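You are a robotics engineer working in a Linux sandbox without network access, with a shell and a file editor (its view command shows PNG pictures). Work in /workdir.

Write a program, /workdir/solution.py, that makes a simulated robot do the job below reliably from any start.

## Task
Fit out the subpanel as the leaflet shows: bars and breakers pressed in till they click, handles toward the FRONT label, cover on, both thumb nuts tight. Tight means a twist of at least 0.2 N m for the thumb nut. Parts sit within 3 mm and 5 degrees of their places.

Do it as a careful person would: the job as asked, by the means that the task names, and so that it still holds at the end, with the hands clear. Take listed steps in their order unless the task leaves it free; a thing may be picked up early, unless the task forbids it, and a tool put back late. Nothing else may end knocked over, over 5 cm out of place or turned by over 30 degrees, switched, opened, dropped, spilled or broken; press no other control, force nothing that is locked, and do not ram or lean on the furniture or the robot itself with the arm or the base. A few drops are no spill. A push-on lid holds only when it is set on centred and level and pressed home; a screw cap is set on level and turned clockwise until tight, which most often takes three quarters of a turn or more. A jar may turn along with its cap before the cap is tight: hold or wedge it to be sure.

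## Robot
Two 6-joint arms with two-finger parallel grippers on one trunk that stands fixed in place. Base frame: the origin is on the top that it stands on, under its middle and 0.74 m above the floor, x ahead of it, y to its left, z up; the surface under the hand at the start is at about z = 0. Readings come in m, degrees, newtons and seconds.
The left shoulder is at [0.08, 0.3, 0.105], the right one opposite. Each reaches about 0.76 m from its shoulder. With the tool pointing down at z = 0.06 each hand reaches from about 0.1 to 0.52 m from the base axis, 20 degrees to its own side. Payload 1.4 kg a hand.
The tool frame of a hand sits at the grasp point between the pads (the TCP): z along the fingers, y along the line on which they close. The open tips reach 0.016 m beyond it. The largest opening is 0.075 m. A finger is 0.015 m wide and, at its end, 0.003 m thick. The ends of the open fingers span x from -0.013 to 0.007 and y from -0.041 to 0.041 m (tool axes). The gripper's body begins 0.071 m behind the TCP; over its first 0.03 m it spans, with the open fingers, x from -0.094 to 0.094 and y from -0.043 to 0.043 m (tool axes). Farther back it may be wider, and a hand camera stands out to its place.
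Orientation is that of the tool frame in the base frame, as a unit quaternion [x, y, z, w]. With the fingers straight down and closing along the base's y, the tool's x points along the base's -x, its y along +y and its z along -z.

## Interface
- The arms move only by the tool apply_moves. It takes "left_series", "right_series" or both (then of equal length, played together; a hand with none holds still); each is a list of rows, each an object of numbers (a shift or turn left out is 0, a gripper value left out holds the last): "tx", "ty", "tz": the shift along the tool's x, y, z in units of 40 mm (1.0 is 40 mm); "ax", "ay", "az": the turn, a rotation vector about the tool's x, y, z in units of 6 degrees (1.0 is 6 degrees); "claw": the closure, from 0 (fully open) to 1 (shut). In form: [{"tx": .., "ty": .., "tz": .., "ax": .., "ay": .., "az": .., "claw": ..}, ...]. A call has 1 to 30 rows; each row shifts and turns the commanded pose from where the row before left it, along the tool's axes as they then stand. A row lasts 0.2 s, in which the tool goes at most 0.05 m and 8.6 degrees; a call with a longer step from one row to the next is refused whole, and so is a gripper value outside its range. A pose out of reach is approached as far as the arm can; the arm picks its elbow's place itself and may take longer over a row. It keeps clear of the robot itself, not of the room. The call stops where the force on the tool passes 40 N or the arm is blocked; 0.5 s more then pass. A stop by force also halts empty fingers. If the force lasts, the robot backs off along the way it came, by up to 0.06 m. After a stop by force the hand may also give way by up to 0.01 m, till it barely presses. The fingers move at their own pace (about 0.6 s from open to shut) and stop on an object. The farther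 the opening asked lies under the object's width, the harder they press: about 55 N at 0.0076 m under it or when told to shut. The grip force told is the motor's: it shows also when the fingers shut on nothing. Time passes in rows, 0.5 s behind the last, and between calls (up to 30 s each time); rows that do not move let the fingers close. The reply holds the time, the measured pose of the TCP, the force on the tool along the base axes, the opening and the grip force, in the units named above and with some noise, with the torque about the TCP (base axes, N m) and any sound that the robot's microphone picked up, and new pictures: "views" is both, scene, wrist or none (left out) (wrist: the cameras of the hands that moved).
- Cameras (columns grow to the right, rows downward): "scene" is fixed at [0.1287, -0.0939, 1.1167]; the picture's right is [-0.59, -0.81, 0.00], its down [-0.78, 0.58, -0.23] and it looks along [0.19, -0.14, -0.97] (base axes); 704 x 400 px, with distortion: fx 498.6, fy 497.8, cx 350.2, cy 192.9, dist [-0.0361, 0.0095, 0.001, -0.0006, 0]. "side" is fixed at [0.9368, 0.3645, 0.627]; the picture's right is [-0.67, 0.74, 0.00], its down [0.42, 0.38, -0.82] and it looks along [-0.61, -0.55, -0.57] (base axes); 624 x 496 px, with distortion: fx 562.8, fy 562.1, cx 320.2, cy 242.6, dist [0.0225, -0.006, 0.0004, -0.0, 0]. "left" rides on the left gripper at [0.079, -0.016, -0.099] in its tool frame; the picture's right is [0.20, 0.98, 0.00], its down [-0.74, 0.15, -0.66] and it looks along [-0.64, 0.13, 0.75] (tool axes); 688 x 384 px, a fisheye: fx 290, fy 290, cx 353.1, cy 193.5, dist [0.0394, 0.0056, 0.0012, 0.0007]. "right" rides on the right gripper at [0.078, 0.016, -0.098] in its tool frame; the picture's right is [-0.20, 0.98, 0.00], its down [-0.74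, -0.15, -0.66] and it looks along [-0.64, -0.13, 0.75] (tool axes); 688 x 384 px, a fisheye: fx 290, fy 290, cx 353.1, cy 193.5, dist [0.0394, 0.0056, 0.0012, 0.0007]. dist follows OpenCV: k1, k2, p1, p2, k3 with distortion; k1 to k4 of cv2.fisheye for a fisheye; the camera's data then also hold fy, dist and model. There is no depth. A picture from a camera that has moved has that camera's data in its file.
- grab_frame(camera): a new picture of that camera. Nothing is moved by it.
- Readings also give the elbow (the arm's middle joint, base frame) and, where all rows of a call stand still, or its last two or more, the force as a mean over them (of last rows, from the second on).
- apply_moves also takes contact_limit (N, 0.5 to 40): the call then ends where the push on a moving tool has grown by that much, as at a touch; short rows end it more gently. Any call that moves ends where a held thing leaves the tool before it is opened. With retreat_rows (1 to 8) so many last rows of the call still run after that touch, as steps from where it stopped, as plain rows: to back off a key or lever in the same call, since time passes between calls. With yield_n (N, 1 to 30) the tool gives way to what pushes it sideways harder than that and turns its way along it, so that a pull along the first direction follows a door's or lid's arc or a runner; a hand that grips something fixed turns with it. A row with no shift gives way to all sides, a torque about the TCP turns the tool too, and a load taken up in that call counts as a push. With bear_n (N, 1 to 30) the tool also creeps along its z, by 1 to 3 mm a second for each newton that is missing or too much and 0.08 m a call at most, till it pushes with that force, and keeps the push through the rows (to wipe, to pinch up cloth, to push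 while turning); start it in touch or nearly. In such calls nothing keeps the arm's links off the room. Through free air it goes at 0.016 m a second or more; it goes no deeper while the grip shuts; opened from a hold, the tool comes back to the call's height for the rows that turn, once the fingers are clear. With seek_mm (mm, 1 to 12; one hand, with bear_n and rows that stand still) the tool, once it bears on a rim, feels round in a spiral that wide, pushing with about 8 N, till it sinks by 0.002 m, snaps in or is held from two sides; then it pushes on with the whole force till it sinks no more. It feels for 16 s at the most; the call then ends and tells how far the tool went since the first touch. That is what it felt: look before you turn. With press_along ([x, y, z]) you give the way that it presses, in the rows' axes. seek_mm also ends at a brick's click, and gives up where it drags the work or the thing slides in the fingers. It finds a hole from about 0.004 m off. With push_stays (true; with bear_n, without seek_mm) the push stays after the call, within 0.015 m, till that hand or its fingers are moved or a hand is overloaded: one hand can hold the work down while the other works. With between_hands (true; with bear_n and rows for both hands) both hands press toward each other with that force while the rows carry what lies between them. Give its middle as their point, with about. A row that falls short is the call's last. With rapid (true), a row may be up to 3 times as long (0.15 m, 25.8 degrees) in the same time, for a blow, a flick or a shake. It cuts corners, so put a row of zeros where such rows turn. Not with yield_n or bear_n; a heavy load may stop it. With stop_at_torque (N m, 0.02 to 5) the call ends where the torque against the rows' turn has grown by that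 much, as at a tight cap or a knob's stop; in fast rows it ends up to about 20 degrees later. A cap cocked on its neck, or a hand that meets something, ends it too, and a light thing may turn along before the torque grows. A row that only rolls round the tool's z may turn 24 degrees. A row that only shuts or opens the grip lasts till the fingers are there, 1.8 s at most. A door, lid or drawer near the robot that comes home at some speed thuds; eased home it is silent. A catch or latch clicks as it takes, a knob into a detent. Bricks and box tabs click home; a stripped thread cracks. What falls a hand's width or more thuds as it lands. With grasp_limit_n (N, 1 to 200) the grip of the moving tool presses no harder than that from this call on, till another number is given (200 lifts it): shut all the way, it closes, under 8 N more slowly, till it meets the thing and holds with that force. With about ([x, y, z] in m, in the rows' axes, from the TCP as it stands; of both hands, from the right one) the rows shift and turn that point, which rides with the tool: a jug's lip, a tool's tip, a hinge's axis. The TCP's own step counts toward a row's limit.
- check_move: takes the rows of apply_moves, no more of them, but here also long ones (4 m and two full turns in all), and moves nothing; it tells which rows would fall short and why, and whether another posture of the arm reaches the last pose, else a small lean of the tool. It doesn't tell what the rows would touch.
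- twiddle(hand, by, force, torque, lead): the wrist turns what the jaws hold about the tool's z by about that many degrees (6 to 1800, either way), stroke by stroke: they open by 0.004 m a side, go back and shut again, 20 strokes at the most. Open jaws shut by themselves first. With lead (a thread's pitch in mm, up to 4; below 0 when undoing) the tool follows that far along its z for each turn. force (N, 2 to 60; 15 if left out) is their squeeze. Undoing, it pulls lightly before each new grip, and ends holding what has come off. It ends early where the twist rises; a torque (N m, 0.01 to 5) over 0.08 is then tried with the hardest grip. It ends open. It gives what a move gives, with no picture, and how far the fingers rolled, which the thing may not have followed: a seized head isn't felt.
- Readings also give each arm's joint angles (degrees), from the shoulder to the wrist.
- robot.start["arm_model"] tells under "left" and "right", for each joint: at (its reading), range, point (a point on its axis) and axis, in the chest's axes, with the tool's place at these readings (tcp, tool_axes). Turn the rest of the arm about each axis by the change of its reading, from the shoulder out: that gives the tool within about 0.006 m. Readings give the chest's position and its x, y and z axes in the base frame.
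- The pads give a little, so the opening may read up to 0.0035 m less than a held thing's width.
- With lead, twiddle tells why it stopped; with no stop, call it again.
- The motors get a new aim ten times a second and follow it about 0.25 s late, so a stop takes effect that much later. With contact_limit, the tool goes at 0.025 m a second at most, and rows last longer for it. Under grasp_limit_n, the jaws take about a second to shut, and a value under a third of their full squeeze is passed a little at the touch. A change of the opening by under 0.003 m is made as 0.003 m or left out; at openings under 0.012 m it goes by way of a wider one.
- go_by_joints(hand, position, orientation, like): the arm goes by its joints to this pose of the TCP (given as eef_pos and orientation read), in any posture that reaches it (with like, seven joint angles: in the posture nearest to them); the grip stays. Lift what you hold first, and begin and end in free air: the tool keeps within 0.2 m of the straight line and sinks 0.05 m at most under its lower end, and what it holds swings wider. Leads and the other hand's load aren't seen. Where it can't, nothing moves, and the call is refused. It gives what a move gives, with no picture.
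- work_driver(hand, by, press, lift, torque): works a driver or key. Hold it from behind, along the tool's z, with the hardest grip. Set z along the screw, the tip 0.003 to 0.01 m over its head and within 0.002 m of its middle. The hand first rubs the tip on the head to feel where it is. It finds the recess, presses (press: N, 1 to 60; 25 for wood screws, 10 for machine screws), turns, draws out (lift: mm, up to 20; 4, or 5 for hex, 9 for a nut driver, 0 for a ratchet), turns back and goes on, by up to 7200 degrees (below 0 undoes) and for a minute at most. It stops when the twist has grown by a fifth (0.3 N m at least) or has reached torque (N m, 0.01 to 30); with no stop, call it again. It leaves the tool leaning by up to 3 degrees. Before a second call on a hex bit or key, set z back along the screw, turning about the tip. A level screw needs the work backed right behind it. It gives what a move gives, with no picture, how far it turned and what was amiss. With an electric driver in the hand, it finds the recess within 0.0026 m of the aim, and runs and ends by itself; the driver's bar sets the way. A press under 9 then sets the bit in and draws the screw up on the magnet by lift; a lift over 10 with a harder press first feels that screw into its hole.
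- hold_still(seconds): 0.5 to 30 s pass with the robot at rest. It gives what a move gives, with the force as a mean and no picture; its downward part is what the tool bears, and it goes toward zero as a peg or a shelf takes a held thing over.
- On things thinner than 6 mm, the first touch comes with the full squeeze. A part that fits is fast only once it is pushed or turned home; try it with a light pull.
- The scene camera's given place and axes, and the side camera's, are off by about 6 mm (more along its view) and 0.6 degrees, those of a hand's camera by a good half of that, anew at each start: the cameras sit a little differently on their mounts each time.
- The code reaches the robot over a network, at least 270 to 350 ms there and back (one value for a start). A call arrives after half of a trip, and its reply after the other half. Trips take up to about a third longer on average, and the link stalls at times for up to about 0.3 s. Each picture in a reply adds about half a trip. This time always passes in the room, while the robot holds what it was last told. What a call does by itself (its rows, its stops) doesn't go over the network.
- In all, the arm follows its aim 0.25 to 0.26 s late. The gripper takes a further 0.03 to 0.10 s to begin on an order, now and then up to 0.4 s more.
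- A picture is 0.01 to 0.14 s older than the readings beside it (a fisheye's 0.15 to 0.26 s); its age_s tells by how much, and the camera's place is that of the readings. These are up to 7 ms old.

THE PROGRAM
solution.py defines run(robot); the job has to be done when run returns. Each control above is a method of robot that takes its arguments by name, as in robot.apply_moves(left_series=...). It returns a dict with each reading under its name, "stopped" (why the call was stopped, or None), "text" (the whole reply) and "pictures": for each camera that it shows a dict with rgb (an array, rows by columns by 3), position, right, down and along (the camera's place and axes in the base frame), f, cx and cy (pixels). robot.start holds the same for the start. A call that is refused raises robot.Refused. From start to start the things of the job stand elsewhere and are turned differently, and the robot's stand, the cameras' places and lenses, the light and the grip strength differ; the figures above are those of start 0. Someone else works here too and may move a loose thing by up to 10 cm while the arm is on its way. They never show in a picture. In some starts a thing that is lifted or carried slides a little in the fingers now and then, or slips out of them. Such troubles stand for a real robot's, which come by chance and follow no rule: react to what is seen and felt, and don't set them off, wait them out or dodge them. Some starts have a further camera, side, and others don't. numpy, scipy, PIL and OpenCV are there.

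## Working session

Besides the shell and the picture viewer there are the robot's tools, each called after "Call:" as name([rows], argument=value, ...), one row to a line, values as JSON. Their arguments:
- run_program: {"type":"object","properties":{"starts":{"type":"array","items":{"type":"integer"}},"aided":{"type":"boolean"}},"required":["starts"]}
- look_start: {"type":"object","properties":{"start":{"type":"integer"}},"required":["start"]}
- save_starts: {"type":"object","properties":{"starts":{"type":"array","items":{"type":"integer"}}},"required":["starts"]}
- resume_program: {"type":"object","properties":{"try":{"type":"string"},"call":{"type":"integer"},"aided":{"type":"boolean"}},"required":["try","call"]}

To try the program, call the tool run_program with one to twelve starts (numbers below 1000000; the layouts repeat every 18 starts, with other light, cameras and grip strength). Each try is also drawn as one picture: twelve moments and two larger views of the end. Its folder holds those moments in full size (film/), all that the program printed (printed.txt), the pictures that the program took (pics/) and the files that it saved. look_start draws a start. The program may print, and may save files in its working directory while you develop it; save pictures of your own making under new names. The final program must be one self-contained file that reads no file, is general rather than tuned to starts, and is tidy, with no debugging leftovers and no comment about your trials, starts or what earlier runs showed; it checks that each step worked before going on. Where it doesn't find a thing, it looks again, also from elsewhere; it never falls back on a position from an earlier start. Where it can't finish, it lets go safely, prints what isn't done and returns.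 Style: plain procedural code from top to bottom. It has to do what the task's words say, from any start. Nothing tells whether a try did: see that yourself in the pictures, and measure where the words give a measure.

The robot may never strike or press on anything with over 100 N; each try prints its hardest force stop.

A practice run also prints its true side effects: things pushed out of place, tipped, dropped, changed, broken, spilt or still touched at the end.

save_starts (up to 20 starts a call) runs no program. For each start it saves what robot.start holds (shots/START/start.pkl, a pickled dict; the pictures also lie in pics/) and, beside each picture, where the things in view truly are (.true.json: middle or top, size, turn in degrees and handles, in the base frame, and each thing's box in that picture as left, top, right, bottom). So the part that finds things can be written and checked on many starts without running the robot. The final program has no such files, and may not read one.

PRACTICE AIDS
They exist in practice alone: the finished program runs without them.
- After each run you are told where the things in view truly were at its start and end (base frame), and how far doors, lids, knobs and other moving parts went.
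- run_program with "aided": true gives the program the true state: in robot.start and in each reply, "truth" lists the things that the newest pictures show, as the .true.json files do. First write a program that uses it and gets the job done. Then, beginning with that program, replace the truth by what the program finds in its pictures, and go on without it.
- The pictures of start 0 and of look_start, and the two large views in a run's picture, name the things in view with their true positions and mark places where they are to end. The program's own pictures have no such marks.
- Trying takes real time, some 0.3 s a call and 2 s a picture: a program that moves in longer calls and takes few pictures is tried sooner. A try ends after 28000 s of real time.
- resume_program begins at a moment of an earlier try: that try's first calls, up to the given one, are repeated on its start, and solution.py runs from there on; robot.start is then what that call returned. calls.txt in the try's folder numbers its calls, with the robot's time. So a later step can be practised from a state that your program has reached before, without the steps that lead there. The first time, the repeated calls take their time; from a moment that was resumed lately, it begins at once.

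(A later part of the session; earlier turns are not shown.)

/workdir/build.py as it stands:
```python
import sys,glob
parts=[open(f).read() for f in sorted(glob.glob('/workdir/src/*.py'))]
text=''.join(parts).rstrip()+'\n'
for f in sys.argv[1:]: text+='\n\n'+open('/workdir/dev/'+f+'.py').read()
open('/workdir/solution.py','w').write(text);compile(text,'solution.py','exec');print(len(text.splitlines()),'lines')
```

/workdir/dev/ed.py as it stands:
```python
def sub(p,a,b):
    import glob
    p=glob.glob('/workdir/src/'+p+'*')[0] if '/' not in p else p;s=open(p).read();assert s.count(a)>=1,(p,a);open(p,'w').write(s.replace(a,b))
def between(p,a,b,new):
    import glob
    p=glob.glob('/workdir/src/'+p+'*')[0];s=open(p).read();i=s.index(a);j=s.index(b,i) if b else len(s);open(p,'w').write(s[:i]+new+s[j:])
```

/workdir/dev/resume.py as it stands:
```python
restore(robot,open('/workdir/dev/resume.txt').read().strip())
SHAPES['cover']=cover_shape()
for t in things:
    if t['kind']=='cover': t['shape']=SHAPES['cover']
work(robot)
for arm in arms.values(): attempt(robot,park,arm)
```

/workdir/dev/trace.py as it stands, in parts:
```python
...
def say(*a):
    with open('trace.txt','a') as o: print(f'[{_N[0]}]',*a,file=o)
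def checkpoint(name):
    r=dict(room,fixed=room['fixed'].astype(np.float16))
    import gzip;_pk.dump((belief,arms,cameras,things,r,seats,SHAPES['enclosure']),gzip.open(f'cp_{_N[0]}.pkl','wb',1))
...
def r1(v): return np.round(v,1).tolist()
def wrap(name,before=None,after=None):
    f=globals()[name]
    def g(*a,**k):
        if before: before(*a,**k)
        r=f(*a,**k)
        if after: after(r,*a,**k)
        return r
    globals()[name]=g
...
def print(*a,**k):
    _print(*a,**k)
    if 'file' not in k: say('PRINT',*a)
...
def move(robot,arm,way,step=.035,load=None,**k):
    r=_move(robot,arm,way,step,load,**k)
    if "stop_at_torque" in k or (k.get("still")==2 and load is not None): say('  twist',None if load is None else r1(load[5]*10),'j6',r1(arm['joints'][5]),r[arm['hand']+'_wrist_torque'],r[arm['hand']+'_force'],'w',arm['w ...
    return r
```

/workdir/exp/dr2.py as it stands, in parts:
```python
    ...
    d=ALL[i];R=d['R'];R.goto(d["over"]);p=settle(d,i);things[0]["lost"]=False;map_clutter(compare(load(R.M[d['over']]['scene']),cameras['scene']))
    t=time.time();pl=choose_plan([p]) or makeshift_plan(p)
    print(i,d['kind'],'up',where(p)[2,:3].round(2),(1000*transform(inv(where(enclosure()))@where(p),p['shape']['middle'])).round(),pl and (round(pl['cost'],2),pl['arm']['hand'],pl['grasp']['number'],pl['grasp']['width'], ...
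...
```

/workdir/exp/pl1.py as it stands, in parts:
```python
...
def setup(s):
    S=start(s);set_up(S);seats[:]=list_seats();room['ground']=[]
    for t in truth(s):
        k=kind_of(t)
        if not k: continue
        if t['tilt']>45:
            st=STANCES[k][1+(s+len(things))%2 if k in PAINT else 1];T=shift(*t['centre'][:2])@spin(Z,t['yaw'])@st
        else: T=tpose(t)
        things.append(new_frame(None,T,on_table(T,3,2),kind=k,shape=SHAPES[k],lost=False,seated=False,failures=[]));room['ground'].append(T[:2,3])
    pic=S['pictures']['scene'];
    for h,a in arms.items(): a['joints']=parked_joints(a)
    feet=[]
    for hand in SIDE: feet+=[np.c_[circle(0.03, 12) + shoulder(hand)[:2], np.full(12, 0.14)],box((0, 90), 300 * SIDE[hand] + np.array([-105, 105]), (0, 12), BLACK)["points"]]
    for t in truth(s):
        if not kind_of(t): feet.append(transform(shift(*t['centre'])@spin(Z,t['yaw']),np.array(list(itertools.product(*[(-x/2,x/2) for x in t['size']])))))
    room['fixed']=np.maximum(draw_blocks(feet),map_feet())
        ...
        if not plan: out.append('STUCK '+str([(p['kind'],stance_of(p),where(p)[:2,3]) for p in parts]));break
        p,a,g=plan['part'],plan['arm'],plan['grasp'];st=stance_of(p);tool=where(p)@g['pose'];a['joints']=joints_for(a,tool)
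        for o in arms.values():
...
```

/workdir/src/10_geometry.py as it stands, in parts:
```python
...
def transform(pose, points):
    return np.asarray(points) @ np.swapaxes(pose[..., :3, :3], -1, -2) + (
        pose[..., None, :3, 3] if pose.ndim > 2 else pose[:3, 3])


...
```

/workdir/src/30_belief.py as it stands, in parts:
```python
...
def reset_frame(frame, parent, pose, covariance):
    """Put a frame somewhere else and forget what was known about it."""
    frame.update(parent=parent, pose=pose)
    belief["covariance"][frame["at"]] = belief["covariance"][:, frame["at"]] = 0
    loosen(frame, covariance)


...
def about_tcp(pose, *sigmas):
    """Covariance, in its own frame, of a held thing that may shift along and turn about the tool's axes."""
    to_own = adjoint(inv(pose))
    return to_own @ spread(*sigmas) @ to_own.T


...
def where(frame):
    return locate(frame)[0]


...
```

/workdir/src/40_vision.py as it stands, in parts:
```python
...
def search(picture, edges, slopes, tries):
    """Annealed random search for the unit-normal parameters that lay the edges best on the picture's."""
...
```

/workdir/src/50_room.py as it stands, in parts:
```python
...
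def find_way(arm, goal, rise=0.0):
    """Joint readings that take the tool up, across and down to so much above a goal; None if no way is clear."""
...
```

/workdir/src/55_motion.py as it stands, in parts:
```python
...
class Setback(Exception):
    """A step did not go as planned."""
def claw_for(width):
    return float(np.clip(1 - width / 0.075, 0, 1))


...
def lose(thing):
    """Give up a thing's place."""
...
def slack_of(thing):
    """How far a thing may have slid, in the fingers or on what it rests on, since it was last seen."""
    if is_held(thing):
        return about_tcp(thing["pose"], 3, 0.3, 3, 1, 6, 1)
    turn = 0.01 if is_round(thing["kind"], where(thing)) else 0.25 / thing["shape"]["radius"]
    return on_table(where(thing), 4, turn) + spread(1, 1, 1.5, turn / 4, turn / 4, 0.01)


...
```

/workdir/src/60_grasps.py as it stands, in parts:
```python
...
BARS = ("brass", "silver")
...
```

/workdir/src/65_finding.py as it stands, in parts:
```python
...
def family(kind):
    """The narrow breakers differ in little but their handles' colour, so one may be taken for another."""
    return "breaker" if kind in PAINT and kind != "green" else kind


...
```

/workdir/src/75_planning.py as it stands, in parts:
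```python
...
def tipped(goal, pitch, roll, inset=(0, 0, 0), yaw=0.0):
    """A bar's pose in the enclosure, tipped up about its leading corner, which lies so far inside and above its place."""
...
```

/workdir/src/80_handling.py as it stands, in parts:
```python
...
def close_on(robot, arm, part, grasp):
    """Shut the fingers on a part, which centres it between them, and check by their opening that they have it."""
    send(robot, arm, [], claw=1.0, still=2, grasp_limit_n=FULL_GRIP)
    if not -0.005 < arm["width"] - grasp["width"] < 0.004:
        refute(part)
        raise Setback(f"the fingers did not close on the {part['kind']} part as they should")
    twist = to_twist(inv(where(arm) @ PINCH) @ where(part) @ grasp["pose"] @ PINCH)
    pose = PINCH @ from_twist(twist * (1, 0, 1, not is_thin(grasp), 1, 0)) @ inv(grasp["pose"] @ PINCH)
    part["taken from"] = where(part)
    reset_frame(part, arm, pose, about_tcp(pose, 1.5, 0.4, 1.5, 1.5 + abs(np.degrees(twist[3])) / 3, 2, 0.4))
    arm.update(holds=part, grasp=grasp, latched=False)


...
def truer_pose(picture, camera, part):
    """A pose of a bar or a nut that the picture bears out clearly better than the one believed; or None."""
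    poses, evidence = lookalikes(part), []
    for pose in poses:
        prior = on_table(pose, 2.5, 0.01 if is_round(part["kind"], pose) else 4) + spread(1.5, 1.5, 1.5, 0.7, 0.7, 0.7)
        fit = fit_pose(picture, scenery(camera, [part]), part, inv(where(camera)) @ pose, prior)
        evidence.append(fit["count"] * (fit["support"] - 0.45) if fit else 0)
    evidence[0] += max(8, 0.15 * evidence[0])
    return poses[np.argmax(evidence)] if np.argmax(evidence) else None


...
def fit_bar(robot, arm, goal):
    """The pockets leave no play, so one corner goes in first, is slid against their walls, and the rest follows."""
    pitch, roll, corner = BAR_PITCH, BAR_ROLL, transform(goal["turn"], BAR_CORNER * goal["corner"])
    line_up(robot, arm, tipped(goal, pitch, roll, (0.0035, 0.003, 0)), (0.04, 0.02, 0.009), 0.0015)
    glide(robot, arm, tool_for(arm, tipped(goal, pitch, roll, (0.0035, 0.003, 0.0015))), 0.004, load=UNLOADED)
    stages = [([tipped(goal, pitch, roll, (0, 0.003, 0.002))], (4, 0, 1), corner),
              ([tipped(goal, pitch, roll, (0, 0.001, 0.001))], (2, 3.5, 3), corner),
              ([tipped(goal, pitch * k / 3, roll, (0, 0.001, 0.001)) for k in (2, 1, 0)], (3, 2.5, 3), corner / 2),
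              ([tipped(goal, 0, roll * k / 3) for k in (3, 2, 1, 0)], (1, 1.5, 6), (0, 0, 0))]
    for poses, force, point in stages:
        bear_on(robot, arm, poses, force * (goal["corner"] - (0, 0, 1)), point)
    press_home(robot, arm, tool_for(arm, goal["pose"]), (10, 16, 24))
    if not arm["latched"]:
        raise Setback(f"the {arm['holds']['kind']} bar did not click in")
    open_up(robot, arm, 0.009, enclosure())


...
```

```bash
cd /workdir; cat > /tmp/bs.py <<'EOF'
import re,glob,numpy as np
for f in sorted(glob.glob('/workdir/runs/02[89]*/trace.txt')):
    L=open(f).read().split('\n')
    for i,l in enumerate(L):
        m=re.search(r'bear \[(-?4.0), -?0.0, -1.0\]',l)
        if not m: continue
        B=[x for x in L[i:i+7] if ' bear ' in x][:4]
        num=lambda s:np.array(eval(s))
        F=[num(re.search(r'F (\[.*?\])',b)[1]) for b in B];O=[num(re.search(r'off (\[.*?\])',b)[1]) for b in B];c=np.sign(num(re.search(r'bear (\[.*?\])',B[1])[1]))
        fail=any('did not click' in x for x in L[i:i+8])
        print(f.split('/')[-2][-2:],'FAIL' if fail else 'ok  ',c[:2].astype(int),'x',[round(-o[0]*c[0],1) for o in O],'y',[round(-o[1]*c[1],1) for o in O],'z',[o[2] for o in O],'yaw',[round(o[5]*c[0]*c[1],1) for o in O],'Fx',[round(x[1]*c[0],1) for x in F])
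EOF
python /tmp/bs.py | sed 's/np.float64(\([^)]*\))/\1/g; s/,//g'
```

```text
36 ok   [ 1 -1] x [0.3 0.6 2.4 -0.3] y [-0.4 2.5 1.7 1.9] z [-0.6 -0.3 -1.0 -0.3] yaw [-0.4 -0.1 0.0 -0.2] Fx [4.5 1.5 2.0 -0.4]
36 ok   [1 1] x [-2.5 -0.6 -2.3 -0.2] y [-1.6 -2.5 -1.9 -1.4] z [1.7 1.0 1.0 1.0] yaw [-0.0 0.3 -0.1 -0.2] Fx [5.1 1.0 2.0 1.3]
37 ok   [-1 -1] x [-1.8 -2.0 -2.7 -1.3] y [0.5 -2.3 -1.9 -1.5] z [1.1 0.5 0.3 0.4] yaw [-0.2 -0.0 -0.1 -0.2] Fx [3.8 2.6 1.6 1.2]
37 ok   [1 1] x [-1.6 -1.4 -1.6 0.1] y [-0.2 -3.0 -2.4 -1.5] z [1.5 1.4 1.6 1.2] yaw [0.2 -0.1 -0.3 -0.2] Fx [6.3 2.7 2.6 0.7]
38 ok   [-1  1] x [-2.5 -1.4 -3.4 -1.0] y [3.0 -1.6 -1.8 -0.1] z [1.2 0.4 0.8 0.3] yaw [-0.2 0.4 0.0 -0.0] Fx [5.5 2.5 0.8 2.6]
38 ok   [ 1 -1] x [2.0 1.6 2.1 0.9] y [0.7 2.0 1.5 1.1] z [1.3 0.6 0.6 0.2] yaw [-0.4 0.2 0.4 -0.1] Fx [6.0 1.7 1.0 1.0]
39 ok   [-1  1] x [-2.1 -0.3 -2.9 0.3] y [1.5 -2.4 -2.1 -0.6] z [1.0 0.7 0.8 0.3] yaw [-0.0 0.3 -0.3 -0.2] Fx [6.0 -0.3 -0.2 2.4]
39 FAIL [-1 -1] x [1.0 1.5 2.5 0.8] y [0.1 1.3 1.7 0.8] z [0.7 -0.0 2.8 5.4] yaw [-0.2 0.0 0.2 0.6] Fx [6.1 1.2 -0.5 0.6]
39 ok   [-1 -1] x [0.7 1.4 2.8 1.4] y [-0.5 1.4 2.0 1.8] z [0.5 0.1 0.7 1.0] yaw [-0.3 -0.3 0.0 0.1] Fx [5.7 -0.0 0.1 1.5]
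40 ok   [ 1 -1] x [-1.2 -1.8 -3.1 -0.2] y [1.2 -2.7 -1.1 -1.1] z [1.7 1.6 2.1 1.1] yaw [0.0 0.1 0.9 0.1] Fx [5.7 2.5 3.7 2.3]
40 ok   [1 1] x [1.5 1.7 1.9 1.5] y [0.7 2.4 2.1 1.6] z [0.4 1.1 0.7 2.3] yaw [-0.2 -0.2 -0.1 0.1] Fx [2.9 0.7 1.5 1.3]
41 ok   [1 1] x [2.4 2.0 2.8 1.9] y [0.0 2.8 2.2 1.2] z [-1.2 -0.6 -0.4 0.5] yaw [0.2 0.2 0.2 0.2] Fx [4.5 2.0 0.7 0.2]
41 FAIL [-1 -1] x [2.6 2.6 2.9 1.4] y [0.1 2.2 0.7 0.8] z [-0.3 -0.2 0.5 4.5] yaw [-0.3 -0.2 0.2 0.4] Fx [3.3 2.3 -0.1 -0.5]
41 ok   [ 1 -1] x [-1.1 -0.6 -2.1 -1.1] y [-0.2 -2.6 -1.4 -1.3] z [0.9 0.0 0.5 0.4] yaw [-0.2 -0.1 0.1 0.1] Fx [5.0 1.8 3.3 0.5]
42 ok   [ 1 -1] x [-2.0 -1.6 -2.2 -1.3] y [0.4 -2.7 -2.6 -2.3] z [0.5 0.5 -0.6 -0.7] yaw [-0.2 0.0 0.2 0.1] Fx [4.1 0.5 0.8 1.7]
42 ok   [-1  1] x [2.5 0.7] y [-2.3 2.8] z [0.6 0.8] yaw [-0.2 0.1] Fx [5.2 0.4]
43 ok   [-1 -1] x [-2.7 -3.0 -4.4 -1.8] y [0.4 -1.8 -0.9 -1.0] z [-0.4 -0.8 -0.1 0.2] yaw [0.1 0.0 0.0 0.1] Fx [4.0 2.7 -0.4 0.2]
43 ok   [-1  1] x [2.0 0.1 1.5 0.7] y [2.2 3.0 2.9 1.2] z [0.4 0.1 0.4 1.0] yaw [-0.0 -0.2 0.1 0.0] Fx [6.5 1.2 2.0 -0.4]
46 ok   [ 1 -1] x [2.2 0.4 0.8 -1.0] y [-1.3 2.1 1.0 -2.3] z [2.0 -0.6 0.3 0.6] yaw [0.1 -0.2 0.1 0.0] Fx [3.4 2.7 0.9 -0.1]
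46 ok   [1 1] x [1.8 1.6 1.2 -0.8] y [0.3 2.0 1.8 -0.2] z [-1.2 -0.7 -1.0 1.8] yaw [-0.1 -0.2 -0.5 -0.2] Fx [4.4 1.9 1.3 0.4]
48 ok   [1 1] x [1.4 0.6 1.0 0.6] y [1.6 2.2 2.0 0.5] z [-0.2 -0.2 0.4 0.8] yaw [0.2 0.0 -0.0 0.2] Fx [4.8 1.8 0.1 0.3]
48 ok   [ 1 -1] x [2.2 2.3 3.9 1.4] y [-0.1 2.2 1.4 1.5] z [-0.3 -0.1 -0.8 -1.2] yaw [-0.3 -0.4 0.2 -0.0] Fx [3.3 2.5 0.3 1.9]
49 ok   [-1  1] x [2.1 -0.8 2.0 0.3] y [0.0 2.3 2.4 1.3] z [0.9 0.1 0.1 1.0] yaw [-0.2 0.3 -0.0 -0.2] Fx [4.0 -0.3 -1.1 2.2]
49 FAIL [-1 -1] x [1.7 0.1 2.4 1.0] y [2.0 1.1 0.4 -1.0] z [-0.5 -1.0 2.7 5.7] yaw [-0.2 -0.0 0.5 0.6] Fx [4.0 0.8 0.7 0.5]
49 FAIL [-1 -1] x [2.3 1.4 3.0 1.4] y [-0.1 0.9 0.6 -1.2] z [1.0 -0.8 2.1 5.6] yaw [-0.1 -0.1 0.5 0.8] Fx [5.9 0.6 0.6 -0.4]
49 FAIL [-1 -1] x [1.4 0.6 2.1 0.7] y [1.0 0.6 0.8 -0.7] z [1.2 0.2 3.2 6.3] yaw [-0.0 0.1 0.4 0.9] Fx [5.2 1.3 0.4 -0.1]
49 FAIL [-1 -1] x [0.7 -0.2 1.4 0.5] y [-0.8 0.9 1.2 -0.8] z [1.7 0.7 2.6 6.3] yaw [-0.2 0.1 0.3 0.4] Fx [6.0 2.6 0.9 0.5]
49 FAIL [-1 -1] x [-1.4 -2.5 -1.0 -2.5] y [-0.0 1.7 2.0 0.2] z [3.5 2.7 4.9 8.6] yaw [-0.3 0.0 0.2 -0.1] Fx [7.1 3.6 1.0 0.5]
49 ok   [-1 -1] x [0.4 -0.8 1.0 -0.9] y [-0.2 1.7 2.2 0.7] z [1.7 0.5 1.5 1.3] yaw [-0.5 0.1 -0.2 -0.4] Fx [5.7 2.6 -0.0 1.4]
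50 ok   [-1 -1] x [3.3 2.8 4.6 2.6] y [-1.3 1.8 2.2 2.3] z [0.9 -0.0 0.1 -0.5] yaw [-0.0 0.5 0.2 0.4] Fx [5.8 -0.8 0.1 2.1]
50 ok   [-1  1] x [-2.2 -0.8 -3.0 -0.8] y [-0.5 -2.8 -2.9 -1.8] z [0.9 0.0 0.8 -0.2] yaw [-0.2 0.4 -0.2 -0.2] Fx [3.6 2.3 -0.7 2.0]
52 ok   [-1 -1] x [-1.1 -0.5 -1.5 -0.4] y [0.2 -2.5 -1.6 -1.7] z [0.4 -0.3 0.4 1.5] yaw [-0.6 -0.4 -0.2 -0.1] Fx [2.9 2.2 0.6 0.3]
52 ok   [1 1] x [1.6 1.1 2.2 1.6] y [-0.1 3.0 2.3 1.4] z [-0.1 0.1 0.3 1.6] yaw [0.1 -0.2 -0.1 -0.2] Fx [4.8 1.5 1.4 0.8]
53 ok   [-1  1] x [-1.4 -0.6 -1.2 -0.2] y [-2.8 -2.7 -2.4 -1.2] z [1.4 0.7 1.4 1.2] yaw [0.2 0.1 0.4 0.4] Fx [5.3 2.6 1.6 0.1]
53 ok   [ 1 -1] x [-2.0 -2.2 -2.8 -1.6] y [-0.5 -1.9 -1.8 -1.4] z [0.3 0.2 -0.7 -0.3] yaw [-0.2 0.2 0.1 -0.3] Fx [4.1 2.8 0.8 1.3]
54 ok   [ 1 -1] x [-1.3 -1.8 -3.3 -0.1] y [1.4 -2.3 -1.1 -0.8] z [1.6 1.0 1.0 0.3] yaw [-0.1 0.2 0.4 -0.2] Fx [5.3 1.2 1.4 1.4]
54 ok   [1 1] x [-2.2 -0.3 -1.8 0.2] y [-1.0 -2.7 -1.9 -1.3] z [1.3 0.7 1.1 0.7] yaw [-0.1 -0.0 -0.2 -0.1] Fx [4.3 1.1 1.1 1.9]
55 ok   [ 1 -1] x [-2.4 -2.1 -3.5 -1.9] y [2.2 -1.2 -1.2 -1.7] z [2.4 1.6 1.8 1.0] yaw [-0.2 0.1 0.1 -0.1] Fx [5.0 1.2 0.9 1.0]
55 ok   [1 1] x [2.0 1.4 1.9 0.3] y [-2.0 2.1 1.5 1.0] z [1.5 1.0 1.1 1.3] yaw [0.1 0.4 0.3 -0.0] Fx [5.9 3.6 2.3 -1.1]
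```

```bash
cd /workdir; for k in cover nut; do echo $k; for f in runs/02[89]*/trace.txt; do awk -v k=$k '/== /{on=($3==k)} on&&/goal 1[345] in hand/{gsub(/[\[\],]/,"");printf "%s/%s/%s  ", $(NF-2),$(NF-1),$NF; on=0}' $f; done; echo; done
cat > /tmp/e3.py <<'EOF'
exec(open('/workdir/dev/ed.py').read())
sub('80_','''    reset_frame(part, arm, pose, about_tcp(pose, 1.5, 0.4, 1.5, 1.5 + abs(np.degrees(twist[3])) / 3, 2, 0.4))
''','''    roll = 0.7 if part["kind"] in BARS else 1.5 + abs(np.degrees(twist[3])) / 3
    reset_frame(part, arm, pose, about_tcp(pose, 1.5, 0.4, 1.5, roll, 2, 0.4))
''')
sub('55_','about_tcp(thing["pose"], 3, 0.3, 3, 1, 6, 1)','about_tcp(thing["pose"], 3, 0.3, 3, 0.3 if thing["kind"] in BARS else 1, 6, 1)')
sub('80_','''              ([tipped(goal, pitch * k / 3, roll, (0, 0.001, 0.001)) for k in (2, 1, 0)], (3, 2.5, 3), corner / 2),
              ([tipped(goal, 0, roll * k / 3) for k in (3, 2, 1, 0)], (1, 1.5, 6), (0, 0, 0))]''',
'''              ([tipped(goal, pitch * k / 3, roll, (0, 0.001, 0.001)) for k in (2, 1)], (4, 2, 1.5), corner),
              ([tipped(goal, 0, roll, (0, 0.001, 0.001), yaw) for yaw in (0, 1, -0.5, 1, 0)], (4, 2, 3), corner / 2),
              ([tipped(goal, 0, roll * k / 3) for k in (3, 2, 1, 0)], (1.5, 1.5, 6), (0, 0, 0))]''')
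sub('80_','evidence[0] += max(8, 0.15 * evidence[0])','evidence[0] += max(8, 0.22 * evidence[0])')
EOF
python /tmp/e3.py; sed -i "s/seated=False,failures=\[\]))/seated=False,failures=[],fallen=False))/" exp/pl1.py; (OMP_NUM_THREADS=1 timeout 550 python exp/pl1.py 0 1 2 3 4 5 6 7 8 > /tmp/a.txt 2>&1 & OMP_NUM_THREADS=1 timeout 550 python exp/pl1.py 9 10 11 12 13 14 15 16 17 > /tmp/b.txt 2>&1; wait); cat /tmp/a.txt /tmp/b.txt | sed 's/:0\.[0-9]//g' | cut -c1-260
```

```text
cover
0.0/0.1/0.0  0.1/-0.1/-0.0  0.0/-0.1/0.0  0.2/-2.0/0.2  0.0/0.1/0.0  0.0/-0.0/0.0  0.0/-0.2/0.0  0.0/-0.0/0.0  0.2/0.4/-0.1  
nut
0.2/0.4/0.0  -2.0/-0.5/-0.1  0.3/-1.1/-0.1  1.0/-0.2/0.0  -0.1/-1.3/0.0  -0.1/0.2/-0.0  1.4/-0.9/-0.0  -2.3/-1.1/-0.1  0.8/-0.5/-0.1  0.4/-0.8/0.0  0.4/-0.2/0.0  0.2/-1.0/0.0  0.3/-0.1/-0.1  -0.7/-0.4/-0.0  0.6/-0.6/-0.0  0.7/0.6/-0.0  0.2/0.6/-0.0  
0 23 49 cover yaw 0 si0R:1.4 br0L>0:1.8 br0R bl0R bl0R re0R ye0R ye0R re0R:1.3 gr0R>0:1.5 gr0R bl1L>0:2.3 bl0R re2L>0:2.4 re0R bl2R>2:3.2 bl2R>0:2.0 bl0R re2L>2:3.6 re2L>0:2.1 re0R co0R nu0L:1.2
1 20 30 cover yaw 0 si0R br0R re0R re0R gr0R bl0R re0R bl0R bl0R bl0R>0:1.2 bl0R ye2L>0:2.3 ye0R ye2R>0:2.5 ye0R re2R>2:3.5 re2R>0:2.0 re0R co0R nu0R
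2 20 19 cover yaw 0 br0L si0R ye0R re0R bl0R bl0R re0L re0L ye0L bl0R>0:2.1 bl0R gr0R>0:1.8 gr0L bl0R>0:2.7 bl0L re2L>2:3.2 re2R>0:2.3 re0R co0R nu0L
3 23 32 cover yaw 0 br0L si1R>4:4.6 si4R>0:2.3 si0R re0R bl0R bl0R re0L re0L bl0L ye0L>0:1.2 ye0R gr0R>0:1.3 gr0L re0L>0:1.3 re0R bl0L>0:1.7 bl0R ye2R>2:3.6 ye2R>0:2.4 ye0R co0R nu0L
4 17 10 cover yaw 0 si0R br1R>4:4.5 br4L>0:2.8 br0R bl0R re0R re0R ye0R re0R bl0R bl0R ye0R re0R bl0R gr0R co0R nu0R
5 17 13 cover yaw 0 br0R si0R re0R bl0R re0R re0R bl0R ye0R ye0R bl0R bl0R re0R>0:1.3 re0R gr2R>0:2.0 gr0R co0R nu0R
6 18 18 cover yaw 0 br0R:1.1 si0R:1.6 re0R bl0R bl0R gr0R ye0R bl0R re0R re0R:1.1 ye0R>0:1.5 ye0R bl0L>0:1.7 bl0R re0L>0:1.7 re0R co0R nu0R
7 60 95 cover yaw 0 si0R br1R>4:4.5 br4R>0:2.3 br0R re0R ye0R re0R bl0R gr0R bl0R bl0L>0:1.6 bl0R re0L>0:1.6 re0R re0L>0:1.7 re0R ye2R>0:3.1 ye0R bl2R>2:3.3 bl2R>0:2.1 bl0R co0R nu0L>0:2.0 nu0L>0:1.7 nu0L>0:1.7 nu0L>0:1.7 nu0L>0:1.7 nu0L>0:1.7 nu0L>0:1.7 nu0L>
8 19 22 cover yaw 0 si0R br0R:1.0 ye0R re0R bl0R ye0R bl0R re0R gr0R re0R re0R>0:1.2 re0R bl2L>0:2.3 bl0R bl1R>1:3.4 bl1L>0:2.3 bl0R co0R nu0R
9 19 20 cover yaw 0 br0L si0R re0R bl0R bl0R re0L bl0L re0L ye0L re0L>0:2.0 re0R gr0R>0:1.8 gr0L bl2L>0:2.9 bl0R ye2R>0:3.2 ye0R co0R nu0L
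10 18 21 cover yaw 0 br0R si0R ye0R re0R re0R bl0R bl0R re0R bl0R gr0R re0R>0:1.5 re0R bl1R>0:2.0 bl0R ye1L>0:2.3 ye0R co0R nu0R
11 19 23 cover yaw 0 si0R br0R:1.1 re0R re0R re0R ye0R ye0R bl0R re0R:1.2 bl0R:1.4 gr0R>0:1.3 gr0R bl2R>0:2.2 bl0R bl1R>1:3.5 bl1R>0:2.3 bl0R co0R nu0R
12 19 17 cover yaw 0 br0R:1.0 si1R>1:5.7 si1R>4:4.2 si4L>0:2.5 si0R ye0R re0R bl0R bl0R bl0R re0R re0R ye0R gr0R re0R bl0R>0:1.7 bl0R co0R nu0R
13 20 23 cover yaw 0 br0L si0R:1.0 ye0R re0R bl0R re0L re0L bl0L bl0R>0:1.6 bl0R bl0R>0:1.4 bl0R gr0R>0:1.8 gr0L re0L>0:1.8 re0R ye0L>0:2.1 ye0R co0R nu0L
14 21 37 cover yaw 0 si0R br0L:2.4 re0L bl0R re0R re0L bl0L ye0L>0:1.3 ye0R bl0R:1.2 gr0R>0:1.4 gr0L re0L>0:1.4 re0R bl1R>0:3.3 bl0R ye1R>1:4.1 ye1R>0:2.8 ye0R co0R nu0L
15 19 22 cover yaw 0 si0R br0L:3.6 bl0R re0R ye0R re0R bl0R ye0R bl0R re0R gr0R>0:1.3 gr0R re1L>0:2.6 re0R bl2R>2:3.6 bl2R>0:2.4 bl0R co0R nu0R
16 18 20 cover yaw 0 si0R br0R ye0R re0R bl0R re0R ye0R bl0R re0R gr0R bl0R>0:1.5 bl0R re0L>0:1.5 re0R bl1R>0:2.3 bl0R co0R nu0R
17 20 26 cover yaw 0 si0R br0R bl0R re0R ye0R bl0R bl0R ye0R re0R>0:1.3 re0R bl0R>0:1.4 bl0R re0R:1.6 re0L>0:1.6 re0R gr2R>2:3.3 gr2R>0:2.1 gr0R co0R nu0L
```

```bash
cd /workdir; sed -i "s/st=stance_of(p);tool=where(p)@g\['pose'\]/st=stance_of(p);turn_frame(p,plan['side']);tool=where(p)@g['pose']/" exp/pl1.py; OMP_NUM_THREADS=1 timeout 550 python exp/pl1.py 7 0 | sed 's/:0\.[0-9]//g' | cut -c1-360; sed -i 's/makeshift_plan(p)/makeshift_plan([p])/' exp/dr2.py; OMP_NUM_THREADS=1 timeout 400 python exp/dr2.py plan 0 1 2 3 4 5 6 7 8 10 11 12 13 14 15 16 17 18 20 2>&1 | cut -c1-150
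```

```text
7 24 39 cover yaw 0 si0R br1R>4:4.5 br4R>0:2.3 br0R re0R ye0R re0R bl0R gr0R bl0R bl0L>0:1.6 bl0R re0L>0:1.6 re0R re0L>0:1.7 re0R ye2R>0:3.1 ye0R bl2R>2:3.3 bl2R>0:2.1 bl0R co0R nu0L>0:2.0 nu0R
0 23 43 cover yaw 0 si0R:1.4 br0L>0:1.8 br0R bl0R bl0R re0R ye0R ye0R re0R:1.3 gr0R>0:1.5 gr0R bl1L>0:2.3 bl0R re2L>0:2.4 re0R bl2R>2:3.2 bl2R>0:2.0 bl0R re2L>2:3.6 re2L>0:2.1 re0R co0R nu0L:1.2
0 brass up [ 0.07  0.7  -0.71] [-103.   -1.   21.] (np.float64(-1.67), 'left', 34, 0.01, 28) 2s
1 silver up [0.1  0.96 0.24] [ 51. -28.  16.] (np.float64(-1.12), 'left', 69, 0.0165, 4) 2s
2 nut up [ 0.17  0.04 -0.99] [-7. 20. 18.] (np.float64(7.16), 'left', 19, 0.025, 12) 1s
3 red up [-0.72  0.02  0.7 ] [190. 168.  29.] (np.float64(5.56), 'left', 32, 0.044, 6) 1s
4 yellow up [-0.99 -0.01 -0.13] [93.  9. 31.] (np.float64(4.8), 'right', 50, 0.056, 6) 1s
5 red up [ 1.    0.02 -0.02] [-24.  11.  33.] (np.float64(3.69), 'right', 33, 0.044, 0) 1s
6 red up [ 1.    0.02 -0.02] [-24.  11.  32.] (np.float64(3.69), 'right', 33, 0.044, 0) 1s
7 green up [ 1.    0.02 -0.02] [-24.  11.  32.] (np.float64(3.7), 'right', 33, 0.044, 0) 1s
8 blue up [-0.04 -0.73  0.68] [123.  56.  78.] (np.float64(2.01), 'right', 40, np.float64(0.023600000000000003), 0) 1s
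10 yellow up [ 1.    0.   -0.05] [-125.    2.   33.] (np.float64(3.62), 'right', 59, 0.056, 0) 1s
11 red up [-0.51  0.19  0.84] [-125.    7.   50.] (np.float64(1.79), 'right', 1, 0.044, 0) 1s
12 red up [-0.51  0.19  0.84] [-125.    7.   49.] (np.float64(1.79), 'right', 1, 0.044, 0) 1s
13 blue up [-1.    0.    0.02] [-9. 12. 33.] (np.float64(3.95), 'right', 50, 0.056, 0) 1s
14 yellow up [-0.08 -0.99  0.15] [-140.   64.   42.] (np.float64(-3.49), 'left', 41, np.float64(0.023600000000000003), 10) 3s
15 yellow up [0.97 0.19 0.15] [52. 58. 70.] (np.float64(2.31), 'right', 20, 0.044, 0) 1s
16 cover up [ 0.02 -0.24  0.97] [ 9. 38. 78.] (np.float64(0.77), 'right', 1, 0.012, 0) 0s
17 cover up [-0.14 -0.23  0.96] [-13. 112.  53.] (np.float64(0.59), 'right', 1, 0.012, 0) 0s
18 nut up [-0.02  0.07 -1.  ] [-81. -65.  62.] (np.float64(6.33), 'right', 22, 0.025, 0) 1s
20 nut up [-0.04  0.02  1.  ] [-96.  63.  64.] (np.float64(0.43), 'right', 0, 0.025, 0) 0s
```

```bash
cd /workdir; cat > dev/drops2.py <<'EOF'
# practice only: let chosen parts fall on their way, to rehearse the recovery
import os as _os
_n=int(_os.getcwd().split('start')[-1])
_PLAN=[{('brass',0):1,('breaker',3):1},{('silver',0):1,('nut',0):1},{('breaker',0):1,('breaker',7):.8},{('breaker',5):1,('cover',0):1},
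       {('breaker',9):1,('nut',1):.8},{('breaker',1):.5,('nut',0):.5},{('cover',0):.5,('breaker',10):1},{('green',0):1,('silver',0):.5}][_n%8]
_travel=travel;_COUNT={};_line_up=line_up;_ARMED=[None]
def line_up(robot,arm,*a):
    k=family(arm['holds']['kind']);n=_COUNT[k]=_COUNT.get(k,-1)+1
    _ARMED[0]=_PLAN.pop((k,n),None)
    return _line_up(robot,arm,*a)
def travel(robot,arm,goal,rise=0.,**o):
    if _ARMED[0] and arm['holds']:
        frac,_ARMED[0]=_ARMED[0],None;part=arm['holds']
        way=find_way(arm,goal,rise+.02);k=max(3,int(frac*len(way)))
        move(robot,arm,way[:k-2])
        try: move(robot,arm,way[k-2:k],claw=claw_for(arm['width']+.012))
        except Setback: pass
        if arm['holds']: lose(part)
        say('== DROPPED',part['kind'],(where(part)[:3,3]*1000).round())
        raise Setback('dropped for practice')
    return _travel(robot,arm,goal,rise,**o)
_CAP[0]=5200
EOF
cat >> dev/trace.py <<'EOF'
wrap('likeliest_pose',None,lambda r,views,part,place:(checkpoint(''),say('== recover',part['kind'],len(views),f'score {r[1]:.2f} up',r1(r[0][2,:3]),(1000*transform(r[0],part['shape']['middle'])).round())))
wrap('makeshift_plan',None,lambda r,parts:r and say('  makeshift'))
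EOF
cat dev/tv.py; python build.py hooks trace drops2; free -m
```

```text
import sys,glob,re
a=sys.argv[1].split(':')
for d in sorted(glob.glob(f'/workdir/runs/{int(a[0]):03d}_start{a[1] if len(a)>1 else "*"}')):
    L=open(d+'/trace.txt').read().splitlines()
    if len(sys.argv)>2:
        for r in sys.argv[2].split(','):
            lo,hi=map(int,r.split('-'))
            for l in L:
                m=re.match(r'\[(\d+)\]',l)
                if m and lo<=int(m[1])<=hi and not (len(sys.argv)>3 and re.search(sys.argv[3],l)): print(re.sub(r' +',' ',l.replace(', ',' ').replace('-0.0','0').replace('.0 ',' '))[:150])
        continue
    out=[d.split('/')[-1]]
    for l in L:
        m=re.match(r'\[(\d+)\] +(.*)',l)
        if not m: out.append('\n'+l[:150]);continue
        n,t=m[1],m[2]
        if x:=re.match(r'== (\w+) st(\d) \[ *(-?\d+) +(-?\d+)\] (\w)\w+ g(\S+) cost (\S+)',t): out.append(f"|{n} {x[1][:2]}{x[2]}{x[5].upper()}{'/'+x[6].split('/')[1] if not x[6].endswith('/0') else ''}")
        elif x:=re.match(r'goal (table st)?(\d+)',t): out.append(('>t' if x[1] else '>')+x[2])
        elif t.startswith('PRINT'): out.append(f"!{n}:"+t[6:].replace('Setback: ','').replace('the ','').replace(' part','').replace(' where it should be','')[:34])
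        elif t.startswith('== survey'): out.append(f'|{n} SURVEY')
        elif t.startswith('surveyed'): out.append(f"{n}:"+re.sub(r"[\[\]',]|surveyed|missing",'',t).strip())
        elif t.startswith('== tighten'): out.append(f'{n}:tighten')
        elif 'heard' in t and 'snap' not in t: out.append(f'{n}:'+t[10:])
        elif t.startswith(('END','CAP','LOST')): out.append(t[:40])
    print(' '.join(out)+'\n')
2617 lines
               total        used        free      shared  buff/cache   available
Mem:            3984         363        3358          13         495        3621
Swap:              0           0           0
```

```bash
cd /workdir; python - <<'EOF'
s=open('dev/tv.py').read()
s=s.replace("        elif t.startswith('== tighten')","        elif t.startswith('== recover'): out.append(f'{n}:'+re.sub(r' +',' ',t[3:].replace(', ',' ')))\n        elif t.startswith('makeshift'): out.append('MAKESHIFT')\n        elif t.startswith('== tighten')")
open('dev/tv.py','w').write(s)
EOF
```

```text
(no output)
```

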